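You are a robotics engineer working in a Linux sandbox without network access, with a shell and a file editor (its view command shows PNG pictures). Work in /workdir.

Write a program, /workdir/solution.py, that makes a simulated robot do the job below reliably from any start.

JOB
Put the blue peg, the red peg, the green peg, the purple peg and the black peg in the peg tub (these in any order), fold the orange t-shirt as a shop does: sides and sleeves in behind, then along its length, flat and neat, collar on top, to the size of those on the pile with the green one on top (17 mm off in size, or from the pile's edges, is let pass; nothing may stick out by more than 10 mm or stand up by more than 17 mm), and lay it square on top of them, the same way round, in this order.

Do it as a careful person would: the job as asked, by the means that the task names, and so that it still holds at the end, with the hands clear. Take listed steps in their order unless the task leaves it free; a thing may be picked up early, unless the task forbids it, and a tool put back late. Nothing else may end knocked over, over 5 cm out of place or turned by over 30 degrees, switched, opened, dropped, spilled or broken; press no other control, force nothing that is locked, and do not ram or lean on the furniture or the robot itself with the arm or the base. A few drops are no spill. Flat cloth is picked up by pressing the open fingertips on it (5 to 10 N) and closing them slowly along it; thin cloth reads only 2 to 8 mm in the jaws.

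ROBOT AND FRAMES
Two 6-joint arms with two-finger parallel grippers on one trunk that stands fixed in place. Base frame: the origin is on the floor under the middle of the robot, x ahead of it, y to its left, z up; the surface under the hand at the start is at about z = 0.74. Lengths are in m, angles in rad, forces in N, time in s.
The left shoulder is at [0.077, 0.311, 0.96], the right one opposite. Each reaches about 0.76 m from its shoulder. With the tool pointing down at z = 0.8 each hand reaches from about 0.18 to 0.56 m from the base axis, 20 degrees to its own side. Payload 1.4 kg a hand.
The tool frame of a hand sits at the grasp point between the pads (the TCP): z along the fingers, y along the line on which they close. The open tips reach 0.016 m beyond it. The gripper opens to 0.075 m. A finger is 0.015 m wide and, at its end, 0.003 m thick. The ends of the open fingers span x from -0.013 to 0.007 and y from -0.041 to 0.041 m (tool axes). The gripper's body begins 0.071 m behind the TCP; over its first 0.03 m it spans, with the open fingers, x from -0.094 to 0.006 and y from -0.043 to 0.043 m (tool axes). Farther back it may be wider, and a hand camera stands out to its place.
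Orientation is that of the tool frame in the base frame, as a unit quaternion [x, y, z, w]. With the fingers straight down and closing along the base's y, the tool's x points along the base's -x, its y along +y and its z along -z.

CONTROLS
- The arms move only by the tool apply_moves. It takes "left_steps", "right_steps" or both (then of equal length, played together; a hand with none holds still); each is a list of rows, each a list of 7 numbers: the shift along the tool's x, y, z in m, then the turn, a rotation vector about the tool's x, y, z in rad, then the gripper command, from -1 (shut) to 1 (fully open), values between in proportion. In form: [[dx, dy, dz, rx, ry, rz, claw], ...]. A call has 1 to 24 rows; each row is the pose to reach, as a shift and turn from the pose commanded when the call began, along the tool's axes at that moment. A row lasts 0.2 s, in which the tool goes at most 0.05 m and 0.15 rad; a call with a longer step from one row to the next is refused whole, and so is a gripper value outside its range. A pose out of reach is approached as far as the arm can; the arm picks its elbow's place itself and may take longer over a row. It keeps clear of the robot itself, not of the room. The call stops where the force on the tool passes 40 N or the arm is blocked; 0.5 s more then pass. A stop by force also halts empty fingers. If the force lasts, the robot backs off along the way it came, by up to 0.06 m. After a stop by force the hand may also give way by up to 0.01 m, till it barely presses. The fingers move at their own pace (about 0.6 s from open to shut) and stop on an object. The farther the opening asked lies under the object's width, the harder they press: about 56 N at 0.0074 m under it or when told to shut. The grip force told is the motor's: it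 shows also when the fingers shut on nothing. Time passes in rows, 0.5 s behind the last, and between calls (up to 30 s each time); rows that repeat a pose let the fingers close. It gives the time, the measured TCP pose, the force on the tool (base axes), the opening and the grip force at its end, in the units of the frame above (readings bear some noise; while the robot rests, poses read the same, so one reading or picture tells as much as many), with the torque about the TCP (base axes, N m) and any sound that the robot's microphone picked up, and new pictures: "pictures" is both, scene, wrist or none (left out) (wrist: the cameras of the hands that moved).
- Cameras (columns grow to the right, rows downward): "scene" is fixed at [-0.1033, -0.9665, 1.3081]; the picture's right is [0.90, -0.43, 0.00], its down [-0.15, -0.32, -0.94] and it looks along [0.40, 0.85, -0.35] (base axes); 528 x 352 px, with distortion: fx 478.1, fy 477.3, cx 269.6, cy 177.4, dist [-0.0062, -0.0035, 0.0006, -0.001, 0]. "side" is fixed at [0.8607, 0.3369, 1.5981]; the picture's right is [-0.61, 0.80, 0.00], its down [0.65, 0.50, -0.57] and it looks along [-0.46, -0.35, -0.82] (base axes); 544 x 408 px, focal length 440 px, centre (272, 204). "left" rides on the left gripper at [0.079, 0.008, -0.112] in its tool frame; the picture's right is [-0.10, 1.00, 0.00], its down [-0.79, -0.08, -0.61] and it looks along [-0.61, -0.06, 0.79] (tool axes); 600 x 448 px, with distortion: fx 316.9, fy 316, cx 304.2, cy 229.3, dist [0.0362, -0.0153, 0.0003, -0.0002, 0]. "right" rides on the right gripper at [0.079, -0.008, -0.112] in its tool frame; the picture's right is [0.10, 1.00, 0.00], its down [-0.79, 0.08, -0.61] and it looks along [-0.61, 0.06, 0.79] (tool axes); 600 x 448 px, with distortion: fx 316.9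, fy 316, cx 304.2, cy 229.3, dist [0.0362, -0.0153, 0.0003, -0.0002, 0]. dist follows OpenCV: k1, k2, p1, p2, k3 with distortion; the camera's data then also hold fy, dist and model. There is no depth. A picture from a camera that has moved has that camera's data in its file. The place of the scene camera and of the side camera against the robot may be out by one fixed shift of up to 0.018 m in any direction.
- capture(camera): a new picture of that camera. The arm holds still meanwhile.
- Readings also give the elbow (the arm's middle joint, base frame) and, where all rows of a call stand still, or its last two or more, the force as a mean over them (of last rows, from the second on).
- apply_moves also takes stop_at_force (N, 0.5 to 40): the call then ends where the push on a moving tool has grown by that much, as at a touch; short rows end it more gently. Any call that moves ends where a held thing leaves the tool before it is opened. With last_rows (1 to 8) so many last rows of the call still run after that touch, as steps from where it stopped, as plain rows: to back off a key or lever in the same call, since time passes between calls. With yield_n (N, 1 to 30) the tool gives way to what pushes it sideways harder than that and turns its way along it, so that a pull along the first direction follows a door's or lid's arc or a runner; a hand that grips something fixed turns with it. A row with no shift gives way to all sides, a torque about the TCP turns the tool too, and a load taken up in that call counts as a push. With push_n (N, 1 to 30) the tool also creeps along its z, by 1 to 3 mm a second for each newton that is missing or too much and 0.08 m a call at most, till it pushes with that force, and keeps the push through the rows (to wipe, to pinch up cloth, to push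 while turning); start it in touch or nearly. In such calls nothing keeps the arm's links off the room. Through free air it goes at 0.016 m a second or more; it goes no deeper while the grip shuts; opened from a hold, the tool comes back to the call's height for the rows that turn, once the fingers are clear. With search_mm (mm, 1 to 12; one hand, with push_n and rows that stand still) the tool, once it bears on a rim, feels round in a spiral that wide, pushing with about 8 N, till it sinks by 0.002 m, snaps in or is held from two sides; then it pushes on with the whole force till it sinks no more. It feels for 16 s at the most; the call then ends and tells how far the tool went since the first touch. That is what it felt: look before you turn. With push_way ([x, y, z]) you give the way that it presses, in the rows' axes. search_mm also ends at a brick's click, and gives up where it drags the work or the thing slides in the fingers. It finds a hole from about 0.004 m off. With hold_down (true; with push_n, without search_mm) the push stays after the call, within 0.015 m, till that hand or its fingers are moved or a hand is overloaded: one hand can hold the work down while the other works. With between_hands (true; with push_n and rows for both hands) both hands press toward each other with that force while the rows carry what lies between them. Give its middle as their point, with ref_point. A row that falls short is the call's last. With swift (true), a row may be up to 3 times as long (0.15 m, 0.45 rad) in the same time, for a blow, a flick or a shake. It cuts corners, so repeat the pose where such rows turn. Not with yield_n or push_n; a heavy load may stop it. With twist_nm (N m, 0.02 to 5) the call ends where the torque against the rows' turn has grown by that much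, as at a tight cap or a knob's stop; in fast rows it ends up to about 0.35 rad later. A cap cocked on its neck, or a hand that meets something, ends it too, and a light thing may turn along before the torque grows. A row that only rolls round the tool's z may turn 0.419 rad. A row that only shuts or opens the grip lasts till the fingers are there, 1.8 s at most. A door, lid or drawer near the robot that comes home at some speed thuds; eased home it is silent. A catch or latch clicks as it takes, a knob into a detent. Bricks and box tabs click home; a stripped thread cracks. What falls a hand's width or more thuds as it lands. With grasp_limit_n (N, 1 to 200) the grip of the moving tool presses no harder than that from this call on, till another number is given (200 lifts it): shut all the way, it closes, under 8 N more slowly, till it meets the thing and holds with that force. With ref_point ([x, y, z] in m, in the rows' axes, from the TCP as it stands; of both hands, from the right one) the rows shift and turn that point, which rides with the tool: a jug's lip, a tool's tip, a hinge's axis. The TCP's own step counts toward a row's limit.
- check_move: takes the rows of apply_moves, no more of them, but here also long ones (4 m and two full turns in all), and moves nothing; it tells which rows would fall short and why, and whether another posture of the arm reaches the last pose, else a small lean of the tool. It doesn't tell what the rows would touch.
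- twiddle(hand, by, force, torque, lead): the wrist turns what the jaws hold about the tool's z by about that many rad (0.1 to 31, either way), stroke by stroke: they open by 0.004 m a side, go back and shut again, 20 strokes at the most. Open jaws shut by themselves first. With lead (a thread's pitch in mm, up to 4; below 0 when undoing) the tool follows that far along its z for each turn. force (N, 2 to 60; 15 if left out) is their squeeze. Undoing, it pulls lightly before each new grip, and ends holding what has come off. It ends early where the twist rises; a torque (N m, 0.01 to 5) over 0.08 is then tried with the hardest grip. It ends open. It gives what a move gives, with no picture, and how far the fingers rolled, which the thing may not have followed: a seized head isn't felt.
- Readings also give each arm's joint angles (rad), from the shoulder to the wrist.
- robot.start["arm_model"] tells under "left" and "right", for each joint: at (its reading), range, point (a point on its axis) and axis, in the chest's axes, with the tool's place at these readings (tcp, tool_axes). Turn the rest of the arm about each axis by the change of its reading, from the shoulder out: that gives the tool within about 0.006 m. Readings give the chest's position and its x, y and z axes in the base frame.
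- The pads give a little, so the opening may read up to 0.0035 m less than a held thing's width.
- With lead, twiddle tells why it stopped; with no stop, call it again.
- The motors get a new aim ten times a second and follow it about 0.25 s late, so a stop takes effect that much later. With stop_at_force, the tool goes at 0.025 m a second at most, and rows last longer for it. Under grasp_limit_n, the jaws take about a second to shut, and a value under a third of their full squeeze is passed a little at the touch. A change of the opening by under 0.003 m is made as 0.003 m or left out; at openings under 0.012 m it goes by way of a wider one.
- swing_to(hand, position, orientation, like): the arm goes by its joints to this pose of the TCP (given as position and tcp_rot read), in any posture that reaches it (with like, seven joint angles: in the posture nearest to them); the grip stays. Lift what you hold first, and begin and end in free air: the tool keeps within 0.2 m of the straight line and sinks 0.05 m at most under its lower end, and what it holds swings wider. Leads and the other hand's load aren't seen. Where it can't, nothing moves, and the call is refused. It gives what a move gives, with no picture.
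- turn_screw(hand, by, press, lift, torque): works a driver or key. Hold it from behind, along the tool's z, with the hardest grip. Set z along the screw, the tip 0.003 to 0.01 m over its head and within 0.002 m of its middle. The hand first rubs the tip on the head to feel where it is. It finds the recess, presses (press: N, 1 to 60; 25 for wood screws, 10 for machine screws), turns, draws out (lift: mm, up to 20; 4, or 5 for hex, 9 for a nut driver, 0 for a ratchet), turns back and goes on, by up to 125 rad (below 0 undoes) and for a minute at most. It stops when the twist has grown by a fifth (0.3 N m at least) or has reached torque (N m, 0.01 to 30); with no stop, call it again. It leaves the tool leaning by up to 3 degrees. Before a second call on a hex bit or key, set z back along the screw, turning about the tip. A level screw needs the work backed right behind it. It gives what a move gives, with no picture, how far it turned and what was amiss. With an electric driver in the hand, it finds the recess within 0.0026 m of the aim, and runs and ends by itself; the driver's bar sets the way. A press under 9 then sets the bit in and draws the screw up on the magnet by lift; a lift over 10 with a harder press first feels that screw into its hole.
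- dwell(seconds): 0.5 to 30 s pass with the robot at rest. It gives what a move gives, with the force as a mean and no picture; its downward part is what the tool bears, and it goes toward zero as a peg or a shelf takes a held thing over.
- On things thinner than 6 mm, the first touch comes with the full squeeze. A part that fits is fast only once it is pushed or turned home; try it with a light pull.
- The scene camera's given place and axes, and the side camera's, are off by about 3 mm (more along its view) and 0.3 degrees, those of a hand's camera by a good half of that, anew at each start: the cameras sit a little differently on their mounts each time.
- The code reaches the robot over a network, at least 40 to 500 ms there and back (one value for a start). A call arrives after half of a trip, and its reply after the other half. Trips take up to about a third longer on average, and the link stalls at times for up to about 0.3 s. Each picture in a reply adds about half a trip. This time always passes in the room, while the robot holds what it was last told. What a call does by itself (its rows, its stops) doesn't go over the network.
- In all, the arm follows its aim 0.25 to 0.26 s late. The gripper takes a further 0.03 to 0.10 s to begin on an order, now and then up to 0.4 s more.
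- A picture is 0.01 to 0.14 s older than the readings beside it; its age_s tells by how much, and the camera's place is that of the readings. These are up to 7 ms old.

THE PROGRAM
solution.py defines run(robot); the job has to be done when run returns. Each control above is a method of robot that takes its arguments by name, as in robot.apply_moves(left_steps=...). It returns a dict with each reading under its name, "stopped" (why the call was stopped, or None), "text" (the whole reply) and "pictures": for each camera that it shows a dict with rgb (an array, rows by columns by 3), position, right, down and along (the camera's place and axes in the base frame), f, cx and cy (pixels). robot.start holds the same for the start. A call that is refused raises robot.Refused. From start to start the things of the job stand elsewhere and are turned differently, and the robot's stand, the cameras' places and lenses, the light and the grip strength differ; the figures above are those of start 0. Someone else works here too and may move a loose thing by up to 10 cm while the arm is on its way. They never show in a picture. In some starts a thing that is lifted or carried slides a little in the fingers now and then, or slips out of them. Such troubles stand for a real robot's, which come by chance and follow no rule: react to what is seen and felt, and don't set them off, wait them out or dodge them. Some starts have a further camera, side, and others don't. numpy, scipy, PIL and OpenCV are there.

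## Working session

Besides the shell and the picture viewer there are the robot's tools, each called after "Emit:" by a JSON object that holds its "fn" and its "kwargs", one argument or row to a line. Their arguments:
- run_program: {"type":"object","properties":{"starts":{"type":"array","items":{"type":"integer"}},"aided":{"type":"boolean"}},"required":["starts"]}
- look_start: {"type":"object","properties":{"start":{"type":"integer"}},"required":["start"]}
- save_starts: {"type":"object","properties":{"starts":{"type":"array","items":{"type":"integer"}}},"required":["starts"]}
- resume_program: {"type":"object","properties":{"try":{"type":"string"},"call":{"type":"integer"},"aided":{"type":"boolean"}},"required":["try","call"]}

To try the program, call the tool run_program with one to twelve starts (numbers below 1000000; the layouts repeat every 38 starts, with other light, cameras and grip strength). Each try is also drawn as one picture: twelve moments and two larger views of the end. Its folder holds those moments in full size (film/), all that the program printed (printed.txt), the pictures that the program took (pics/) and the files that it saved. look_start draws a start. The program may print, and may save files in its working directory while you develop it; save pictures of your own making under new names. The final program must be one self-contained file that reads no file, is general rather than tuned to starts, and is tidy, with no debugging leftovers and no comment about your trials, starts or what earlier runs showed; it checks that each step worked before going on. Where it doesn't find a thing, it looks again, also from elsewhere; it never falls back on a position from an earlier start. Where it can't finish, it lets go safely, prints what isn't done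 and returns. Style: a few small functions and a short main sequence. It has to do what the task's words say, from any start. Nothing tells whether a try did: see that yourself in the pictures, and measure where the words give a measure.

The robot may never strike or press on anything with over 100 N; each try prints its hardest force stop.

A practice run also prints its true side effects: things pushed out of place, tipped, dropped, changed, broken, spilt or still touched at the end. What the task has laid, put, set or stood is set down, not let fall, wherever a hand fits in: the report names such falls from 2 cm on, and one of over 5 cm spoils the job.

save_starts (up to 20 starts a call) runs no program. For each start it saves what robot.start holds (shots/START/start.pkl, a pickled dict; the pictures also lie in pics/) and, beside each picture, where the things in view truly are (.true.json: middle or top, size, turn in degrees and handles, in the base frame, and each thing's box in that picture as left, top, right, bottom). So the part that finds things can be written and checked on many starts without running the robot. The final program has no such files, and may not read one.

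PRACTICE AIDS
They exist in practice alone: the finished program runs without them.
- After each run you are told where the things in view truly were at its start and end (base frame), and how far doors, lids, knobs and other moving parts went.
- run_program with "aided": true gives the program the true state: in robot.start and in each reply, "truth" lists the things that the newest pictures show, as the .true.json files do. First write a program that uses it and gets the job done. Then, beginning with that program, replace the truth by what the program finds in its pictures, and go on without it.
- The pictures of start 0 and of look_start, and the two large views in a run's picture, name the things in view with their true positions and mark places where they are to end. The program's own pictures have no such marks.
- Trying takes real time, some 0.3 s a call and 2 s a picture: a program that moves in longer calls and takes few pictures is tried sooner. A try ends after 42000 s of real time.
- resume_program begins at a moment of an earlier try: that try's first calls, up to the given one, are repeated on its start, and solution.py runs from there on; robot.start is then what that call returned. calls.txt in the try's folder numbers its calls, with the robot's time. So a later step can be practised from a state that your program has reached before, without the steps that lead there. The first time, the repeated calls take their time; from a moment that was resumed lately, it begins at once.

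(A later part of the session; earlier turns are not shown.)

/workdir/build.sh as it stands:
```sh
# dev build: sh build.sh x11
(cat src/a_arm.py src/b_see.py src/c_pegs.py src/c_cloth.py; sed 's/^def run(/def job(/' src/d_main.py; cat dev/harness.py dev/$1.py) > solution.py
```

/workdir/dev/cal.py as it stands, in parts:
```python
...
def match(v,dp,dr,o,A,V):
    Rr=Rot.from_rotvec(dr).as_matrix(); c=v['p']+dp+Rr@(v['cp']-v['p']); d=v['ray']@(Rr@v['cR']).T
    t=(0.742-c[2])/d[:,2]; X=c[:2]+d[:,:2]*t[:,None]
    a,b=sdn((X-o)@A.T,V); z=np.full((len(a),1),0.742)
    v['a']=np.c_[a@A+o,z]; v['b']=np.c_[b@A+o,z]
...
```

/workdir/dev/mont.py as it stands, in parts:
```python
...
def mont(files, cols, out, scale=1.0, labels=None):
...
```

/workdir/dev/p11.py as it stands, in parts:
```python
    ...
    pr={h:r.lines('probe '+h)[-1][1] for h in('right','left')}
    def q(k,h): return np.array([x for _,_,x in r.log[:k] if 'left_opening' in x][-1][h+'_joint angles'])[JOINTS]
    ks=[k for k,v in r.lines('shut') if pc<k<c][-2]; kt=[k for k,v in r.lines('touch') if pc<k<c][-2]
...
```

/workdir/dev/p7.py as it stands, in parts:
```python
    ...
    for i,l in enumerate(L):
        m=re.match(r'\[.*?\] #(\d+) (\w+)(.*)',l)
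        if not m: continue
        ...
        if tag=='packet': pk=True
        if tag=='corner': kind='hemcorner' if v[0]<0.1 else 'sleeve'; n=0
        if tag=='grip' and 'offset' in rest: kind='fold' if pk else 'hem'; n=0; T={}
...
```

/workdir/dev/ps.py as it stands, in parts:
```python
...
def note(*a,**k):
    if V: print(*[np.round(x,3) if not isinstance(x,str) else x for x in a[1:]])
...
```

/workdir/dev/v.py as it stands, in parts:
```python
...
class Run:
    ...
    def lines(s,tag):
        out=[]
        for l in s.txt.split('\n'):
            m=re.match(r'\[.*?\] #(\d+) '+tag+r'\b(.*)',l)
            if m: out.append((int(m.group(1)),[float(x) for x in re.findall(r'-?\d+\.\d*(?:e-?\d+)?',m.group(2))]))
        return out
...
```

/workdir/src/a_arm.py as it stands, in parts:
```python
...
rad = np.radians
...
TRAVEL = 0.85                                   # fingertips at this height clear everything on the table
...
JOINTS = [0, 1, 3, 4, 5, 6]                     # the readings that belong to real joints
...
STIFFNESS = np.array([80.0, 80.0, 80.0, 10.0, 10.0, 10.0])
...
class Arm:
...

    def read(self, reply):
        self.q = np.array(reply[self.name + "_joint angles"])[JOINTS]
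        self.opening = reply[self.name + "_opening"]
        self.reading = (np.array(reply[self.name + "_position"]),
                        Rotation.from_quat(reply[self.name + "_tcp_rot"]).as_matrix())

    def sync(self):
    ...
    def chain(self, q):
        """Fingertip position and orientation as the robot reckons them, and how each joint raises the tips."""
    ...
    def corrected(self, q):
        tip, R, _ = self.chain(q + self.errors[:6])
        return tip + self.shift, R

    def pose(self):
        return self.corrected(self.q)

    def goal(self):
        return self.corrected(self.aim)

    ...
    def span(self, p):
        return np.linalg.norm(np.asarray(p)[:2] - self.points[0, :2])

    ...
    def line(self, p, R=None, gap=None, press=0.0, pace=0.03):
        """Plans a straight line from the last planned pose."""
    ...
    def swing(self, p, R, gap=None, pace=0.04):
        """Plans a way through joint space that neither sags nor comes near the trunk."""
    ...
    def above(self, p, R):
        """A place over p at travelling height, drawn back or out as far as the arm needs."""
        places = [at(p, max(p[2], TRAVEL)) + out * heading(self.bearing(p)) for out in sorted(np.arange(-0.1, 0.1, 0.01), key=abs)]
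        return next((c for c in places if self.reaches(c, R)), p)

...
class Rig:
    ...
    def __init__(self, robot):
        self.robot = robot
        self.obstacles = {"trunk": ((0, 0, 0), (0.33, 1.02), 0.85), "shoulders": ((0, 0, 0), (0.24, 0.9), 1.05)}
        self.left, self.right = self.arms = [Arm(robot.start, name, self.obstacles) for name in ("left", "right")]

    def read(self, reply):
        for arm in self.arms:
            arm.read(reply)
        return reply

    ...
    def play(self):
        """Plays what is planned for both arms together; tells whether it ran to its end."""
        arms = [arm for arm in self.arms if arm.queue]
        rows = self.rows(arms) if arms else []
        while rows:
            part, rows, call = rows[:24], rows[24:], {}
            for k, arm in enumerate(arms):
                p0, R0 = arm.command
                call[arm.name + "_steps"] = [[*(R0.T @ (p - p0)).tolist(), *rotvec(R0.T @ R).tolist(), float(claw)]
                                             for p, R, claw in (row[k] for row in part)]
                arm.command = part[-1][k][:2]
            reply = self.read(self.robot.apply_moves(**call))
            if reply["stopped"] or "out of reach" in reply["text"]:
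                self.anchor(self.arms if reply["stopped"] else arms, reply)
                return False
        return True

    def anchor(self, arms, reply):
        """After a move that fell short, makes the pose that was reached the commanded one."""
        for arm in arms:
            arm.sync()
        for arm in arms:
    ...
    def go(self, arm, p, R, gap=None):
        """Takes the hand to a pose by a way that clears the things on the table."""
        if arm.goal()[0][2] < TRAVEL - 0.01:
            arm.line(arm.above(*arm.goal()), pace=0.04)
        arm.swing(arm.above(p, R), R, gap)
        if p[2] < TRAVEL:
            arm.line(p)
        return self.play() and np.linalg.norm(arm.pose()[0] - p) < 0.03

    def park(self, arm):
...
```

View /workdir/dev/a.png

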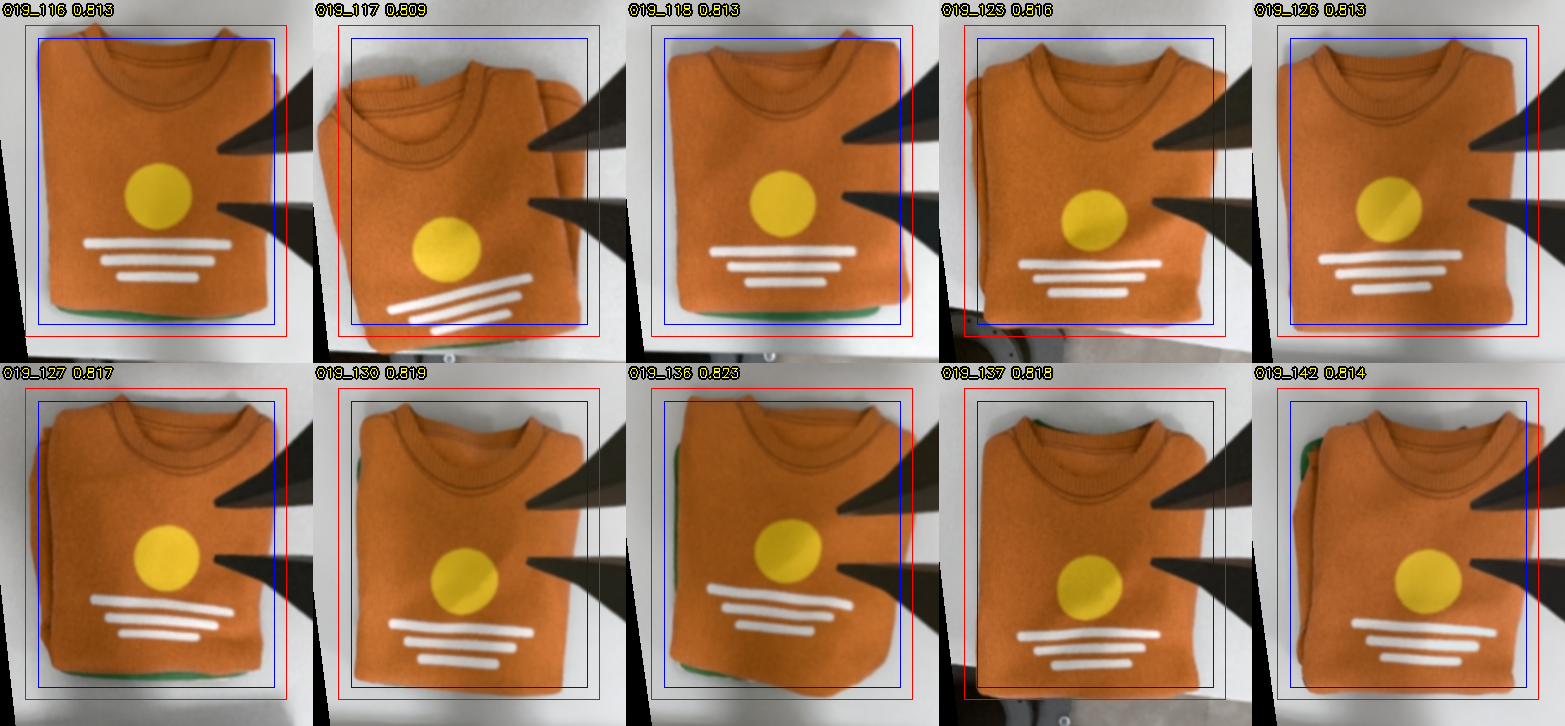

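View /workdir/runs/019_start116/film.png

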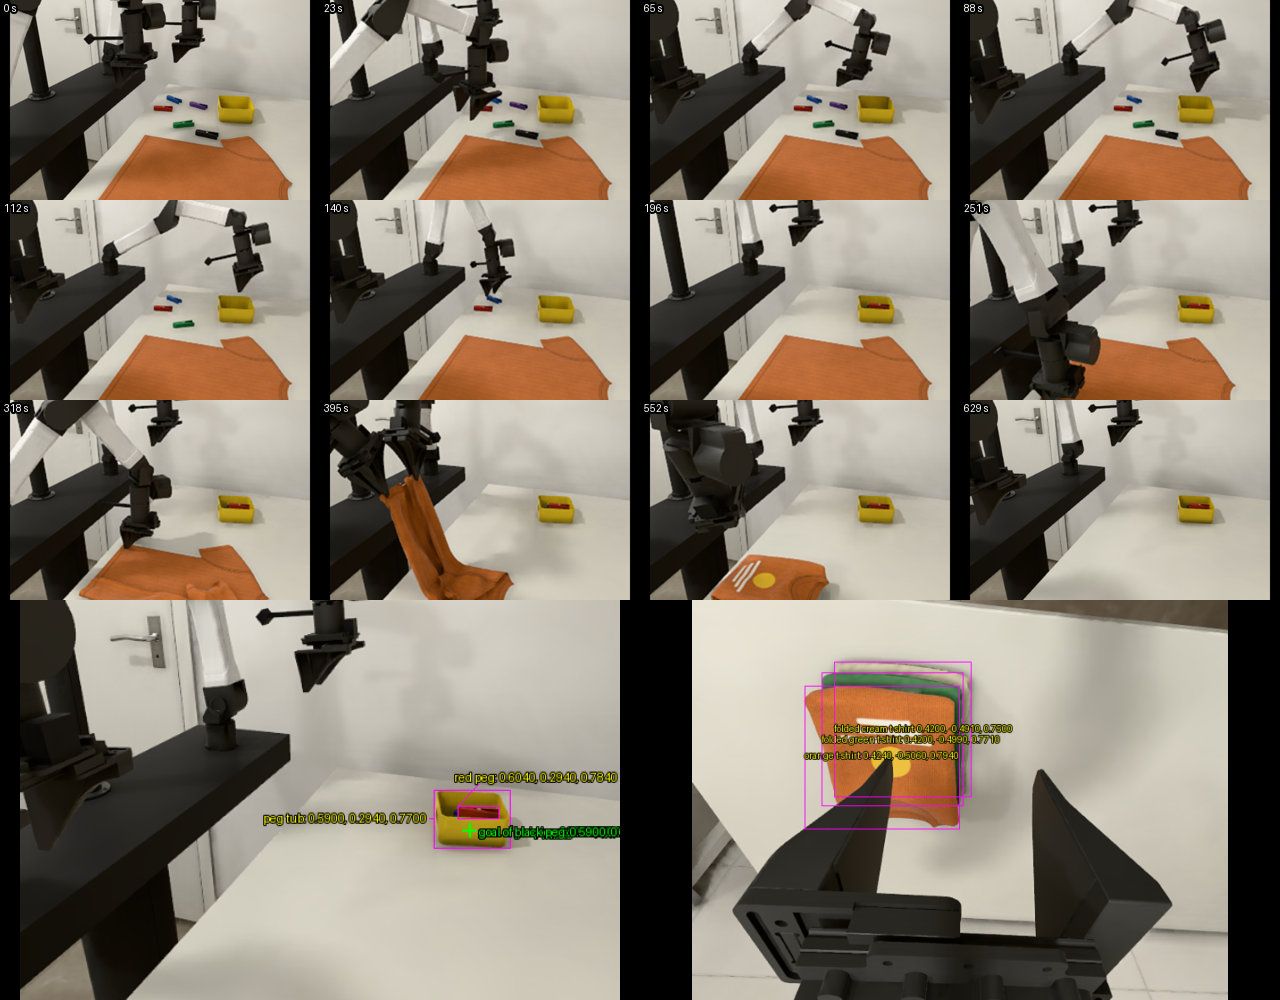

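```bash
cd /workdir; cat > dev/v4.py <<'EOF'
exec(open('/workdir/dev/v.py').read())
F=[];L=[]
for d in sorted(glob.glob('/workdir/runs/'+sys.argv[1])):
    for f in sorted(glob.glob(d+'/s*_'+sys.argv[2]+'.jpg'))[int(sys.argv[3]):][:1]:
        F.append(cv2.imread(f)); L.append(d.split('start')[-1]+f.split('/')[-1])
mont(F,4,'/workdir/dev/a.png',0.7,L)
EOF
python dev/v4.py '019*' pushed 1
```

```text
(no output)
```

View /workdir/dev/a.png

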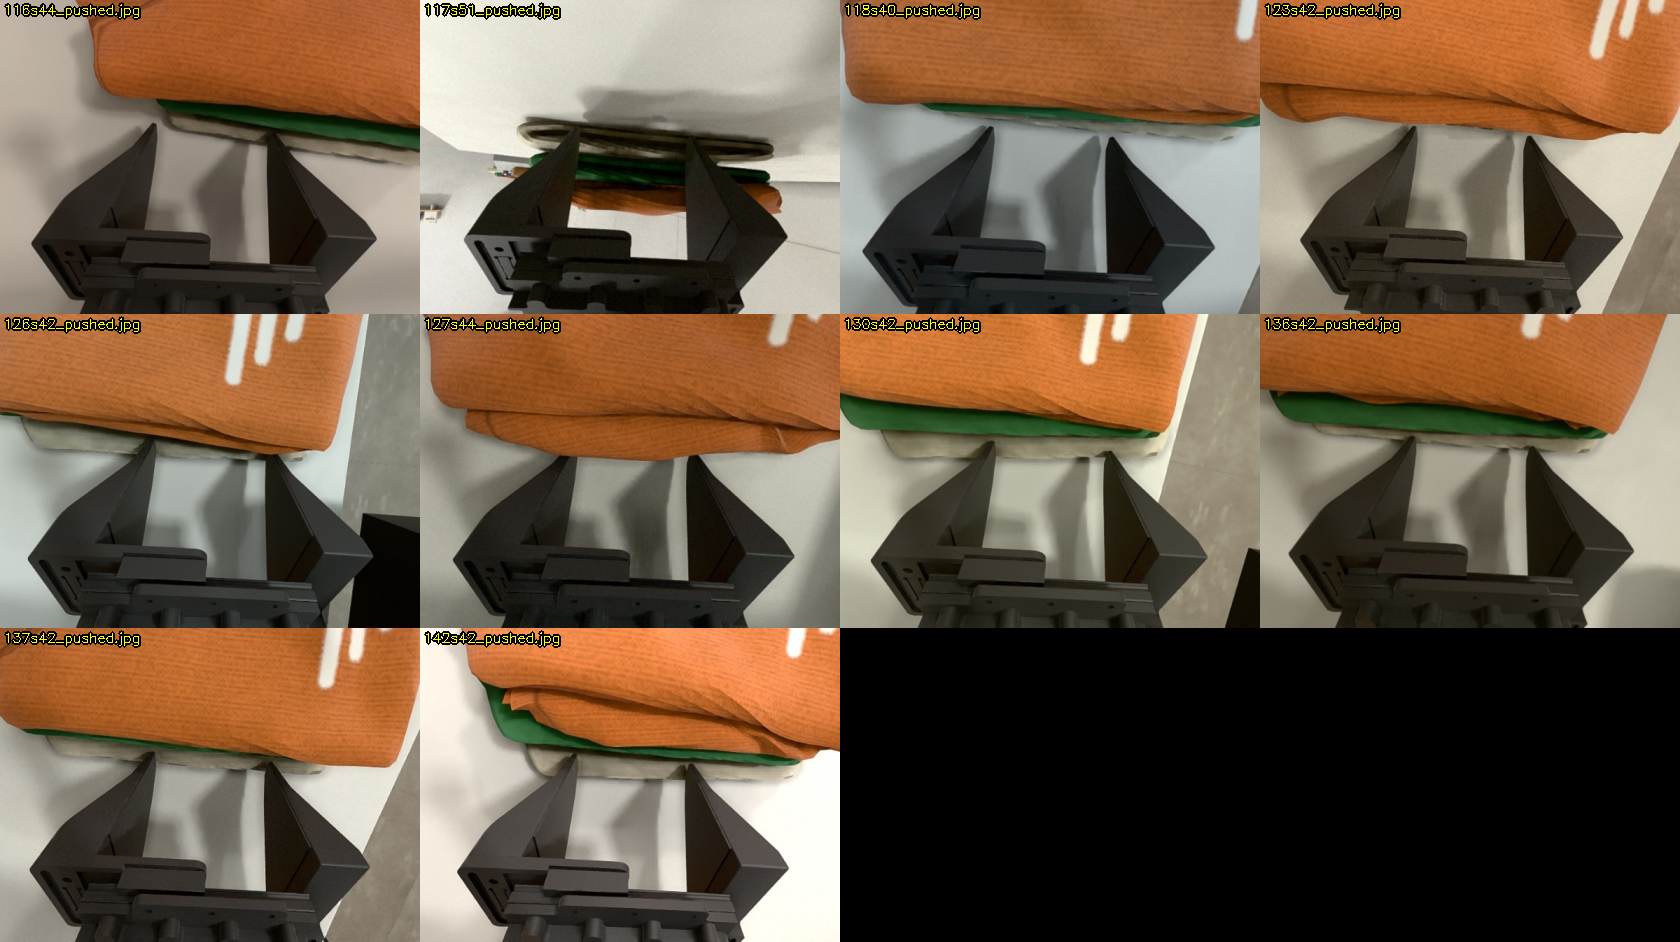

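```bash
cd /workdir; mkdir -p old/019; cp src/*.py old/019/; python - <<'EOF'
import re
def sub(f,a,b,n=1):
    s=open(f).read(); assert s.count(a)==n,(a,s.count(a)); open(f,'w').write(s.replace(a,b))
f='src/a_arm.py'
sub(f,'''        self.robot = robot
        self.obstacles''','''        self.robot, self.reply = robot, robot.start
        self.obstacles''')
sub(f,'''    def read(self, reply):
        for arm in self.arms:
            arm.read(reply)
        return reply
''','''    def read(self, reply):
        self.reply = reply
        for arm in self.arms:
            arm.read(reply)
        return reply
''')
sub(f,'''            if reply["stopped"] or "out of reach" in reply["text"]:
                self.anchor(self.arms if reply["stopped"] else arms, reply)
                return False
        return True

    def anchor(self, arms, reply):
        """After a move that fell short, makes the pose that was reached the commanded one."""
        for arm in arms:
''','''            astray = any(np.linalg.norm(arm.reading[0] - arm.command[0]) > 0.07 for arm in arms)
            if reply["stopped"] or "out of reach" in reply["text"] or astray:
                self.anchor(self.arms if reply["stopped"] else arms)
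                return False
        return True

    def anchor(self, arms):
        """After a move that fell short, makes the pose that was reached the commanded one."""
        reply = self.reply
        for arm in arms:
''')
sub(f,'''        if arm.goal()[0][2] < TRAVEL - 0.01:
            arm.line(arm.above(*arm.goal()), pace=0.04)
        arm.swing(arm.above(p, R), R, gap)
        if p[2] < TRAVEL:
            arm.line(p)
        return self.play() and np.linalg.norm(arm.pose()[0] - p) < 0.03
''','''        for _ in range(2):
            if arm.goal()[0][2] < TRAVEL - 0.01:
                arm.line(arm.above(*arm.goal()), pace=0.04)
            arm.swing(arm.above(p, R), R, gap)
            if p[2] < TRAVEL:
                arm.line(p)
            if not self.play() or np.abs(arm.q - arm.aim).max() < rad(4):
                return
            note(self, "ASTRAY", np.degrees(arm.q - arm.aim))
            self.anchor([arm])
''')
EOF
grep -n "rig.go(\|self.go(" src/*.py; cat dev/p4.py; cat dev/fake.py | head -80
```

```text
src/a_arm.py:323:            self.go(arm, place, pointing(0, rad(5)), OPEN)
src/a_arm.py:336:                self.go(arm, p, R, gap)
src/c_cloth.py:35:    rig.go(arm, p + 0.03 * UP - 0.03 * R[:, 2], R, OPEN)
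src/c_cloth.py:44:            rig.go(arm, p + (rise + 0.015) * UP - 0.02 * R[:, 2], R, gap)
src/c_cloth.py:460:    rig.go(arm, *hands[0], OPEN)
src/c_cloth.py:500:        rig.go(arm, p, stance(arm, p, pile[2] - arm.side * np.pi / 2, arm.side * 15, 25, 25), OPEN)
src/c_pegs.py:94:    rig.go(arm, p + 0.024 * UP, R, 0.046)
exec(open('/workdir/dev/v.py').read())
for d in sorted(glob.glob('/workdir/runs/'+sys.argv[1])):
    st,log=pickle.load(open(d+'/log.pkl','rb'))
    for hand in('left','right'):
        p=np.array(st[hand+'_position']); R=Rotation.from_quat(st[hand+'_tcp_rot']).as_matrix(); a0=Arm(st,hand,{}); S=[]; low=[]
        for i,(n,kw,x) in enumerate(log):
            if n=='swing_to' and kw['hand']==hand: p=np.array(kw['position']); R=Rotation.from_quat(kw['orientation']).as_matrix()
            if n=='apply_moves' and hand+'_steps' in kw:
                a0.limits[2]=-1,4
                Q=[a0.solve(p+R@np.array(w[:3])+R@rot(w[3:6])@TIP,R@rot(w[3:6]),margin=-1) for w in kw[hand+'_steps']]
                row=np.array(kw[hand+'_steps'][-1]); p=p+R@row[:3]; R=R@rot(row[3:6])
                q=np.array(x[hand+'_joint angles'])[JOINTS]
                e=min(k[2] for k in Q if k is not None)
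                if e<0.42: low.append((i+1,round(e,2),round(Q[-1][2],2)))
                if p[2]>0.86 and not x['stopped'] and 'out of reach' not in x['text']: S.append((i+1,np.degrees(np.abs(Q[-1]-q)).max()))
        S=np.array(S); bad=S[S[:,1]>4.2]
        if len(bad) or low: print(d[-12:],hand,'med %.1f'%np.median(S[:,1]),'bad',[(int(a),round(b)) for a,b in bad][:8],len(bad),'low',[(a,float(b),float(c)) for a,b,c in low][:12])
"""Kinematic stand-in for the robot, to catch slips in the code before a real try."""
import sys, pickle, json, glob, os, numpy as np
from scipy.spatial.transform import Rotation
src=open('/workdir/solution.py').read(); G={}; exec(compile(src,'solution.py','exec'),G); cv2=G['cv2']
class Fake:
    class Refused(Exception): pass
    def __init__(s,n):
        s.start=pickle.load(open(f'/workdir/shots/{n%38}/start.pkl','rb')); T={}
        for f in glob.glob(f'/workdir/shots/{n%38}/pics/*.true.json'):
            for t in json.load(open(f))['things']: T[t['name']]=t
        H=pickle.load(open('/workdir/dev/homes.pkl','rb'))
        if n%38 in H: T['folded green t-shirt']=H[n%38]
        s.T=T; c=np.array(T['orange t-shirt']['own_corners'])[:,:2]; v=(c[1]-c[0])+(c[2]-c[3]); s.sh=np.r_[(c[0]+c[1])/2,G['angle'](v)-np.pi/2]
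        s.edge=min(s.sh[0]-0.03,0.29); s.pile=np.r_[s.sh[:2]+[0.18,-0.43],0.1] if 'folded green t-shirt' not in T else np.r_[T['folded green t-shirt']['centre'][:2],np.radians(T['folded green t-shirt']['yaw']+90)]; s.shape=G['RIM_POINTS'][::3].copy(); s.holds=0; s.shut=False; s.peg=None
        s.arms={h:G['Arm'](s.start,h,{}) for h in('left','right')}; s.r={k:v for k,v in s.start.items() if k!='pictures'}; s.r['text']=''; s.r['stopped']=None
        s.loc={h:G['Picture'](s.start['pictures'][h],s.arms[h]).mount for h in s.arms}; s.hand={h:np.load(f'/workdir/dev/hand_{h}.npy') for h in s.arms}
    def apply_moves(s,**kw):
        for h,a in s.arms.items():
            rows=kw.get(h+'_steps')
            if rows is None: continue
            assert 1<=len(rows)<=24; p0,R0=a.command; last=np.zeros(3),np.eye(3)
            for r in rows:
                d,R=np.array(r[:3]),G['rot'](r[3:6]); assert np.linalg.norm(d-last[0])<=0.05 and np.linalg.norm(G['rotvec'](last[1].T@R))<=0.15 and -1<=r[6]<=1; last=d,R
                p,R=p0+R0@d,R0@R; old=a.goal()[0]; q=a.solve(p+R@G['TIP'],R,-0.05); a.aim=a.aim if q is None else q; tip=a.goal()[0]
                if q is None: print('miss',h,p)
                if h=='right':
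                    if r[6]==1 and s.old is not None: s.pressed(old,tip,s.old,R)
                    s.old=R
                    if s.shut and r[6]>-1: s.released(tip)
                    s.shut=r[6]==-1
                    if s.holds==4 and s.shut and tip[2]>0.97 and not hasattr(s,'slid'): s.slid=1; s.sh[0]=tip[0]-0.027-0.18; s.shape[:,0]=np.maximum(s.shape[:,0],0.22)
                else:
                    if r[6]==-1 and not s.peg and tip[2]<0.77 and s.holds<4: s.peg=min([n for n in s.T if 'tub' not in n and 'peg' in n],key=lambda n:np.linalg.norm(np.array(s.T[n]['centre'])-tip)); s.T.pop(s.peg)
                    if r[6]>-1: s.peg=None
            a.command=p,R; q=np.zeros(7); a.q=a.aim; q[G['JOINTS']]=a.aim-(G['RIG'].__dict__[h].trail*G['DEAD_BAND']+G['RIG'].__dict__[h].bias)
            s.r.update({h+'_joint angles':list(q),h+'_position':list(p),h+'_tcp_rot':list(Rotation.from_matrix(R).as_quat()),h+'_opening':max(0.021 if h=='left' and s.holds<4 else 0.004,(r[6]+1)*0.0375)}); n=len(rows)
            a.q=q[G['JOINTS']]
        s.r['t']+=0.2*n+0.8
        return dict(s.r)
    def check_move(s,**kw): return dict(text='')
    old=None
    def pressed(s,a,b,Ra,Rb):
        da=G['wrap'](G['angle'](Rb[:,1])-G['angle'](Ra[:,1])) if s.holds>=5 else 0
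        def move(p): p[:2]=b[:2]+(G['rot']([0,0,da])@np.r_[p[:2]-a[:2],0])[:2]; p[2]+=da
        z=max(a[2],b[2])
        if s.holds>5:
            la,lb=G['local'](s.pile,a),G['local'](s.pile,b); f=lambda l:(np.abs(l)-[0.1145,0.0945]).max()
            if z<0.762 and f(lb)<0.006 and f(lb)<f(la): move(s.pile); move(s.sh)
        elif (np.abs(G['local'](s.pile,a))<[0.11,0.09]).all():
            if z<(0.808 if s.holds>5 else 0.79):
                move(s.pile)
                if s.holds>5: move(s.sh)
        elif z<(0.762 if s.holds==5 else 0.748): move(s.sh)
    def released(s,tip):
        s.holds+=1
        if s.holds==2: s.shape[:,1]=np.maximum(s.shape[:,1],-0.093)
        if s.holds==4: s.shape[:,1]=np.minimum(s.shape[:,1],0.093)
        if s.holds==5: s.shape[:,0]=np.maximum(s.shape[:,0],0.225)
        if s.holds>=6: s.sh=np.r_[G['placed'](s.pile,(-0.339,0))[:2],s.pile[2]]
    def capture(s,camera):
        d=dict(s.start['pictures'][camera]); a=s.arms[camera]; tip,R=a.chain(a.q)[:2]; c,C=tip+R@s.loc[camera][0],R@s.loc[camera][1]
        d.update(position=c,right=C[:,0],down=C[:,1],along=C[:,2]); pic=G['Picture'](d,a)
        im=np.zeros((448,600,3),np.uint8); im[:]=(110,100,90)
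        def poly(pts,col):
            L=(pts-c)@C
            if L[:,2].max()<0.03: return
            pts=np.vstack([np.linspace(p,q,30 if len(pts)<9 else 2) for p,q in zip(pts,np.roll(pts,-1,0))]); L=(pts-c)@C; L=L[L[:,2]>0.02]; f=L[:,:2]/L[:,2:]; r2=np.minimum((f**2).sum(1,keepdims=True),2)
            uv=f*(1+pic.dist[0]*r2+pic.dist[1]*r2**2)*pic.K.diagonal()[:2]+pic.K[:2,2]
            cv2.fillPoly(im,[np.int32(np.clip(uv,-9000,9000)*8)],col,cv2.LINE_AA,3)
        B=np.array([[-.5,-.5],[.5,-.5],[.5,.5],[-.5,.5]]); pl=G['placed']
        poly(pl((s.edge+0.4,-0.2,0),B*[0.8,1.6]),(210,205,195)); poly(pl(s.pile,B*[0.22,0.18],0.772),(80,150,90)); poly(pl(s.pile,B*[0.04,0.05]-[0.04,0],0.78),(220,190,80))
        poly(pl(s.sh,s.shape,0.742 if s.holds<6 else 0.79),(200,100,40))
        for n,t in s.T.items():
            if 'tub' in n:
                for z in np.linspace(0.74,0.8,12): poly(pl((*t.get('top',t.get('centre'))[:2],np.radians(t['yaw'])),B*0.122,z),(190,165,20))
            elif 'peg' in n:
                for z in (0.741,0.748,0.755): poly(pl((*t['centre'][:2],np.radians(t['yaw'])),B*[0.076,0.024],z),dict(blue=(30,70,170),red=(170,30,35),green=(20,120,60),purple=(110,50,150),black=(30,30,30))[n.split()[0]])
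        if s.r[camera+'_opening']<0.03: cv2.fillPoly(im,[np.int32([[270,205],[330,205],[440,380],[460,447],[140,447],[160,380]])],(20,20,20))
        else: im[s.hand[camera]&(np.arange(448)>170)[:,None]&(np.abs(np.arange(600)-300)<270)]=20
        d['rgb']=im
```

```bash
cd /workdir; cat > dev/p12.py <<'EOF'
exec(open('/workdir/dev/v.py').read())
rows={}
for d in sorted(glob.glob('/workdir/runs/'+sys.argv[1])):
    r=Run(d.split('/')[-1]); L=r.txt.split('\n'); kind=None; n=0; pk=False
    for i,l in enumerate(L):
        m=re.match(r'\[.*?\] #(\d+) (\w+)(.*)',l)
        if not m: continue
        c,tag,rest=int(m.group(1)),m.group(2),m.group(3); v=[float(x) for x in re.findall(r'-?\d+\.\d*(?:e-?\d+)?',rest)]
        if tag=='packet': pk=True
        if tag=='corner': kind='hemcorner' if v[0]<0.1 else 'sleeve'; n=0
        if tag=='grip' and 'offset' in rest: kind='fold' if pk else 'hem'; n=0
        if tag in('slide','packet','pile'): kind='drag '+tag
        if kind and tag=='touch':
            hand='left' if kind in('hem','fold') and n%2 else 'right'; n+=1
            a=r.arms[hand]; x=[x for _,_,x in r.log[:c] if 'left_opening' in x][-1]; q=np.array(x[hand+'_joint angles'])[JOINTS]; p,R=a.corrected(q); J=a.chain(q)[2]
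            rows.setdefault(kind+' '+hand,[]).append([a.span(p),1/(J**2/STIFFNESS).sum()/1e3,*v[:4]])
for k,R in rows.items():
    A=np.array(R); print(k,len(R),'span kz ex ey ez F')
    for lo,hi in((0,.23),(.23,.27),(.27,.33),(.33,.42),(.42,1)):
        B=A[(A[:,0]>=lo)&(A[:,0]<hi)]
        if len(B): print('  ',len(B),B.mean(0).round(2),'sd',B.std(0).round(1)[2:],'F',B[:,-1].min(),B[:,-1].max())
EOF
python dev/p12.py '01[79]*'
```

```text
drag slide right 42 span kz ex ey ez F
   7 [ 0.39  0.45 -1.6   0.19  0.07  8.17] sd [2.7 0.8 0.9 1.1] F 6.6 9.9
   35 [ 0.48  0.3  -0.37  0.48  0.12  6.91] sd [4.1 1.1 3.2 1.5] F 4.1 12.0
hemcorner right 48 span kz ex ey ez F
   3 [ 0.22  1.1  -0.83  0.03  2.43 12.43] sd [2.3 0.5 2.  5. ] F 5.4 16.4
   10 [ 0.25  0.96 -2.66 -0.31  1.12 11.18] sd [2.3 2.3 1.1 3.6] F 2.0 15.8
   26 [ 0.31  0.68 -1.79 -0.64 -0.2   9.93] sd [2.7 1.9 1.5 1.9] F 3.8 13.1
   9 [ 0.35  0.53 -0.36 -0.54  2.19  8.9 ] sd [2.3 1.8 2.3 4.2] F 1.2 13.2
sleeve right 52 span kz ex ey ez F
   52 [ 0.55  0.21 -3.04 -0.    1.95  9.72] sd [3.9 2.7 3.7 2.9] F 1.9 15.3
hem right 24 span kz ex ey ez F
   9 [ 0.21  1.11 -6.2   1.8   5.04 26.31] sd [3.2 1.7 1.9 7.8] F 6.5 37.2
   8 [ 0.25  0.9  -6.02  0.61  3.06 18.92] sd [2.3 1.1 1.6 3.2] F 14.7 26.0
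   7 [ 0.29  0.69  1.06  0.23  4.29 19.61] sd [10.3  2.   1.8  4.2] F 15.4 25.6
hem left 24 span kz ex ey ez F
   24 [ 0.51  0.22  1.02 -2.84  6.8   9.87] sd [1.6 2.  2.2 2.1] F 2.7 13.1
drag packet right 25 span kz ex ey ez F
   17 [ 0.37  0.48 -5.52 -1.05 -5.81  6.75] sd [2.1 1.  1.5 1.4] F 3.7 8.6
   8 [ 0.44  0.35 -3.4  -0.98 -5.79  7.49] sd [1.8 1.1 1.6 0.9] F 5.8 8.5
drag pile right 27 span kz ex ey ez F
   1 [ 0.33  0.62 -7.4   0.4  -7.6   3.6 ] sd [0. 0. 0. 0.] F 3.6 3.6
   8 [ 0.36  0.5  -1.5   0.1  -5.15  6.26] sd [1.7 1.4 2.5 2.1] F 1.9 9.2
   18 [ 0.53  0.24 -1.79  1.58 -1.46  8.23] sd [2.5 2.2 3.9 3.6] F 1.7 14.4
fold right 21 span kz ex ey ez F
   4 [ 0.4   0.39 -2.58 -0.35  6.1  11.45] sd [2.1 1.  1.2 1.7] F 9.0 13.2
   17 [ 0.46  0.31 -0.96  0.09  5.8  10.18] sd [2.6 1.5 2.9 1.4] F 8.3 13.6
fold left 21 span kz ex ey ez F
   21 [ 0.47  0.29 -0.95 -0.27  6.98 10.44] sd [2.7 1.8 2.6 1.9] F 4.7 13.7
```

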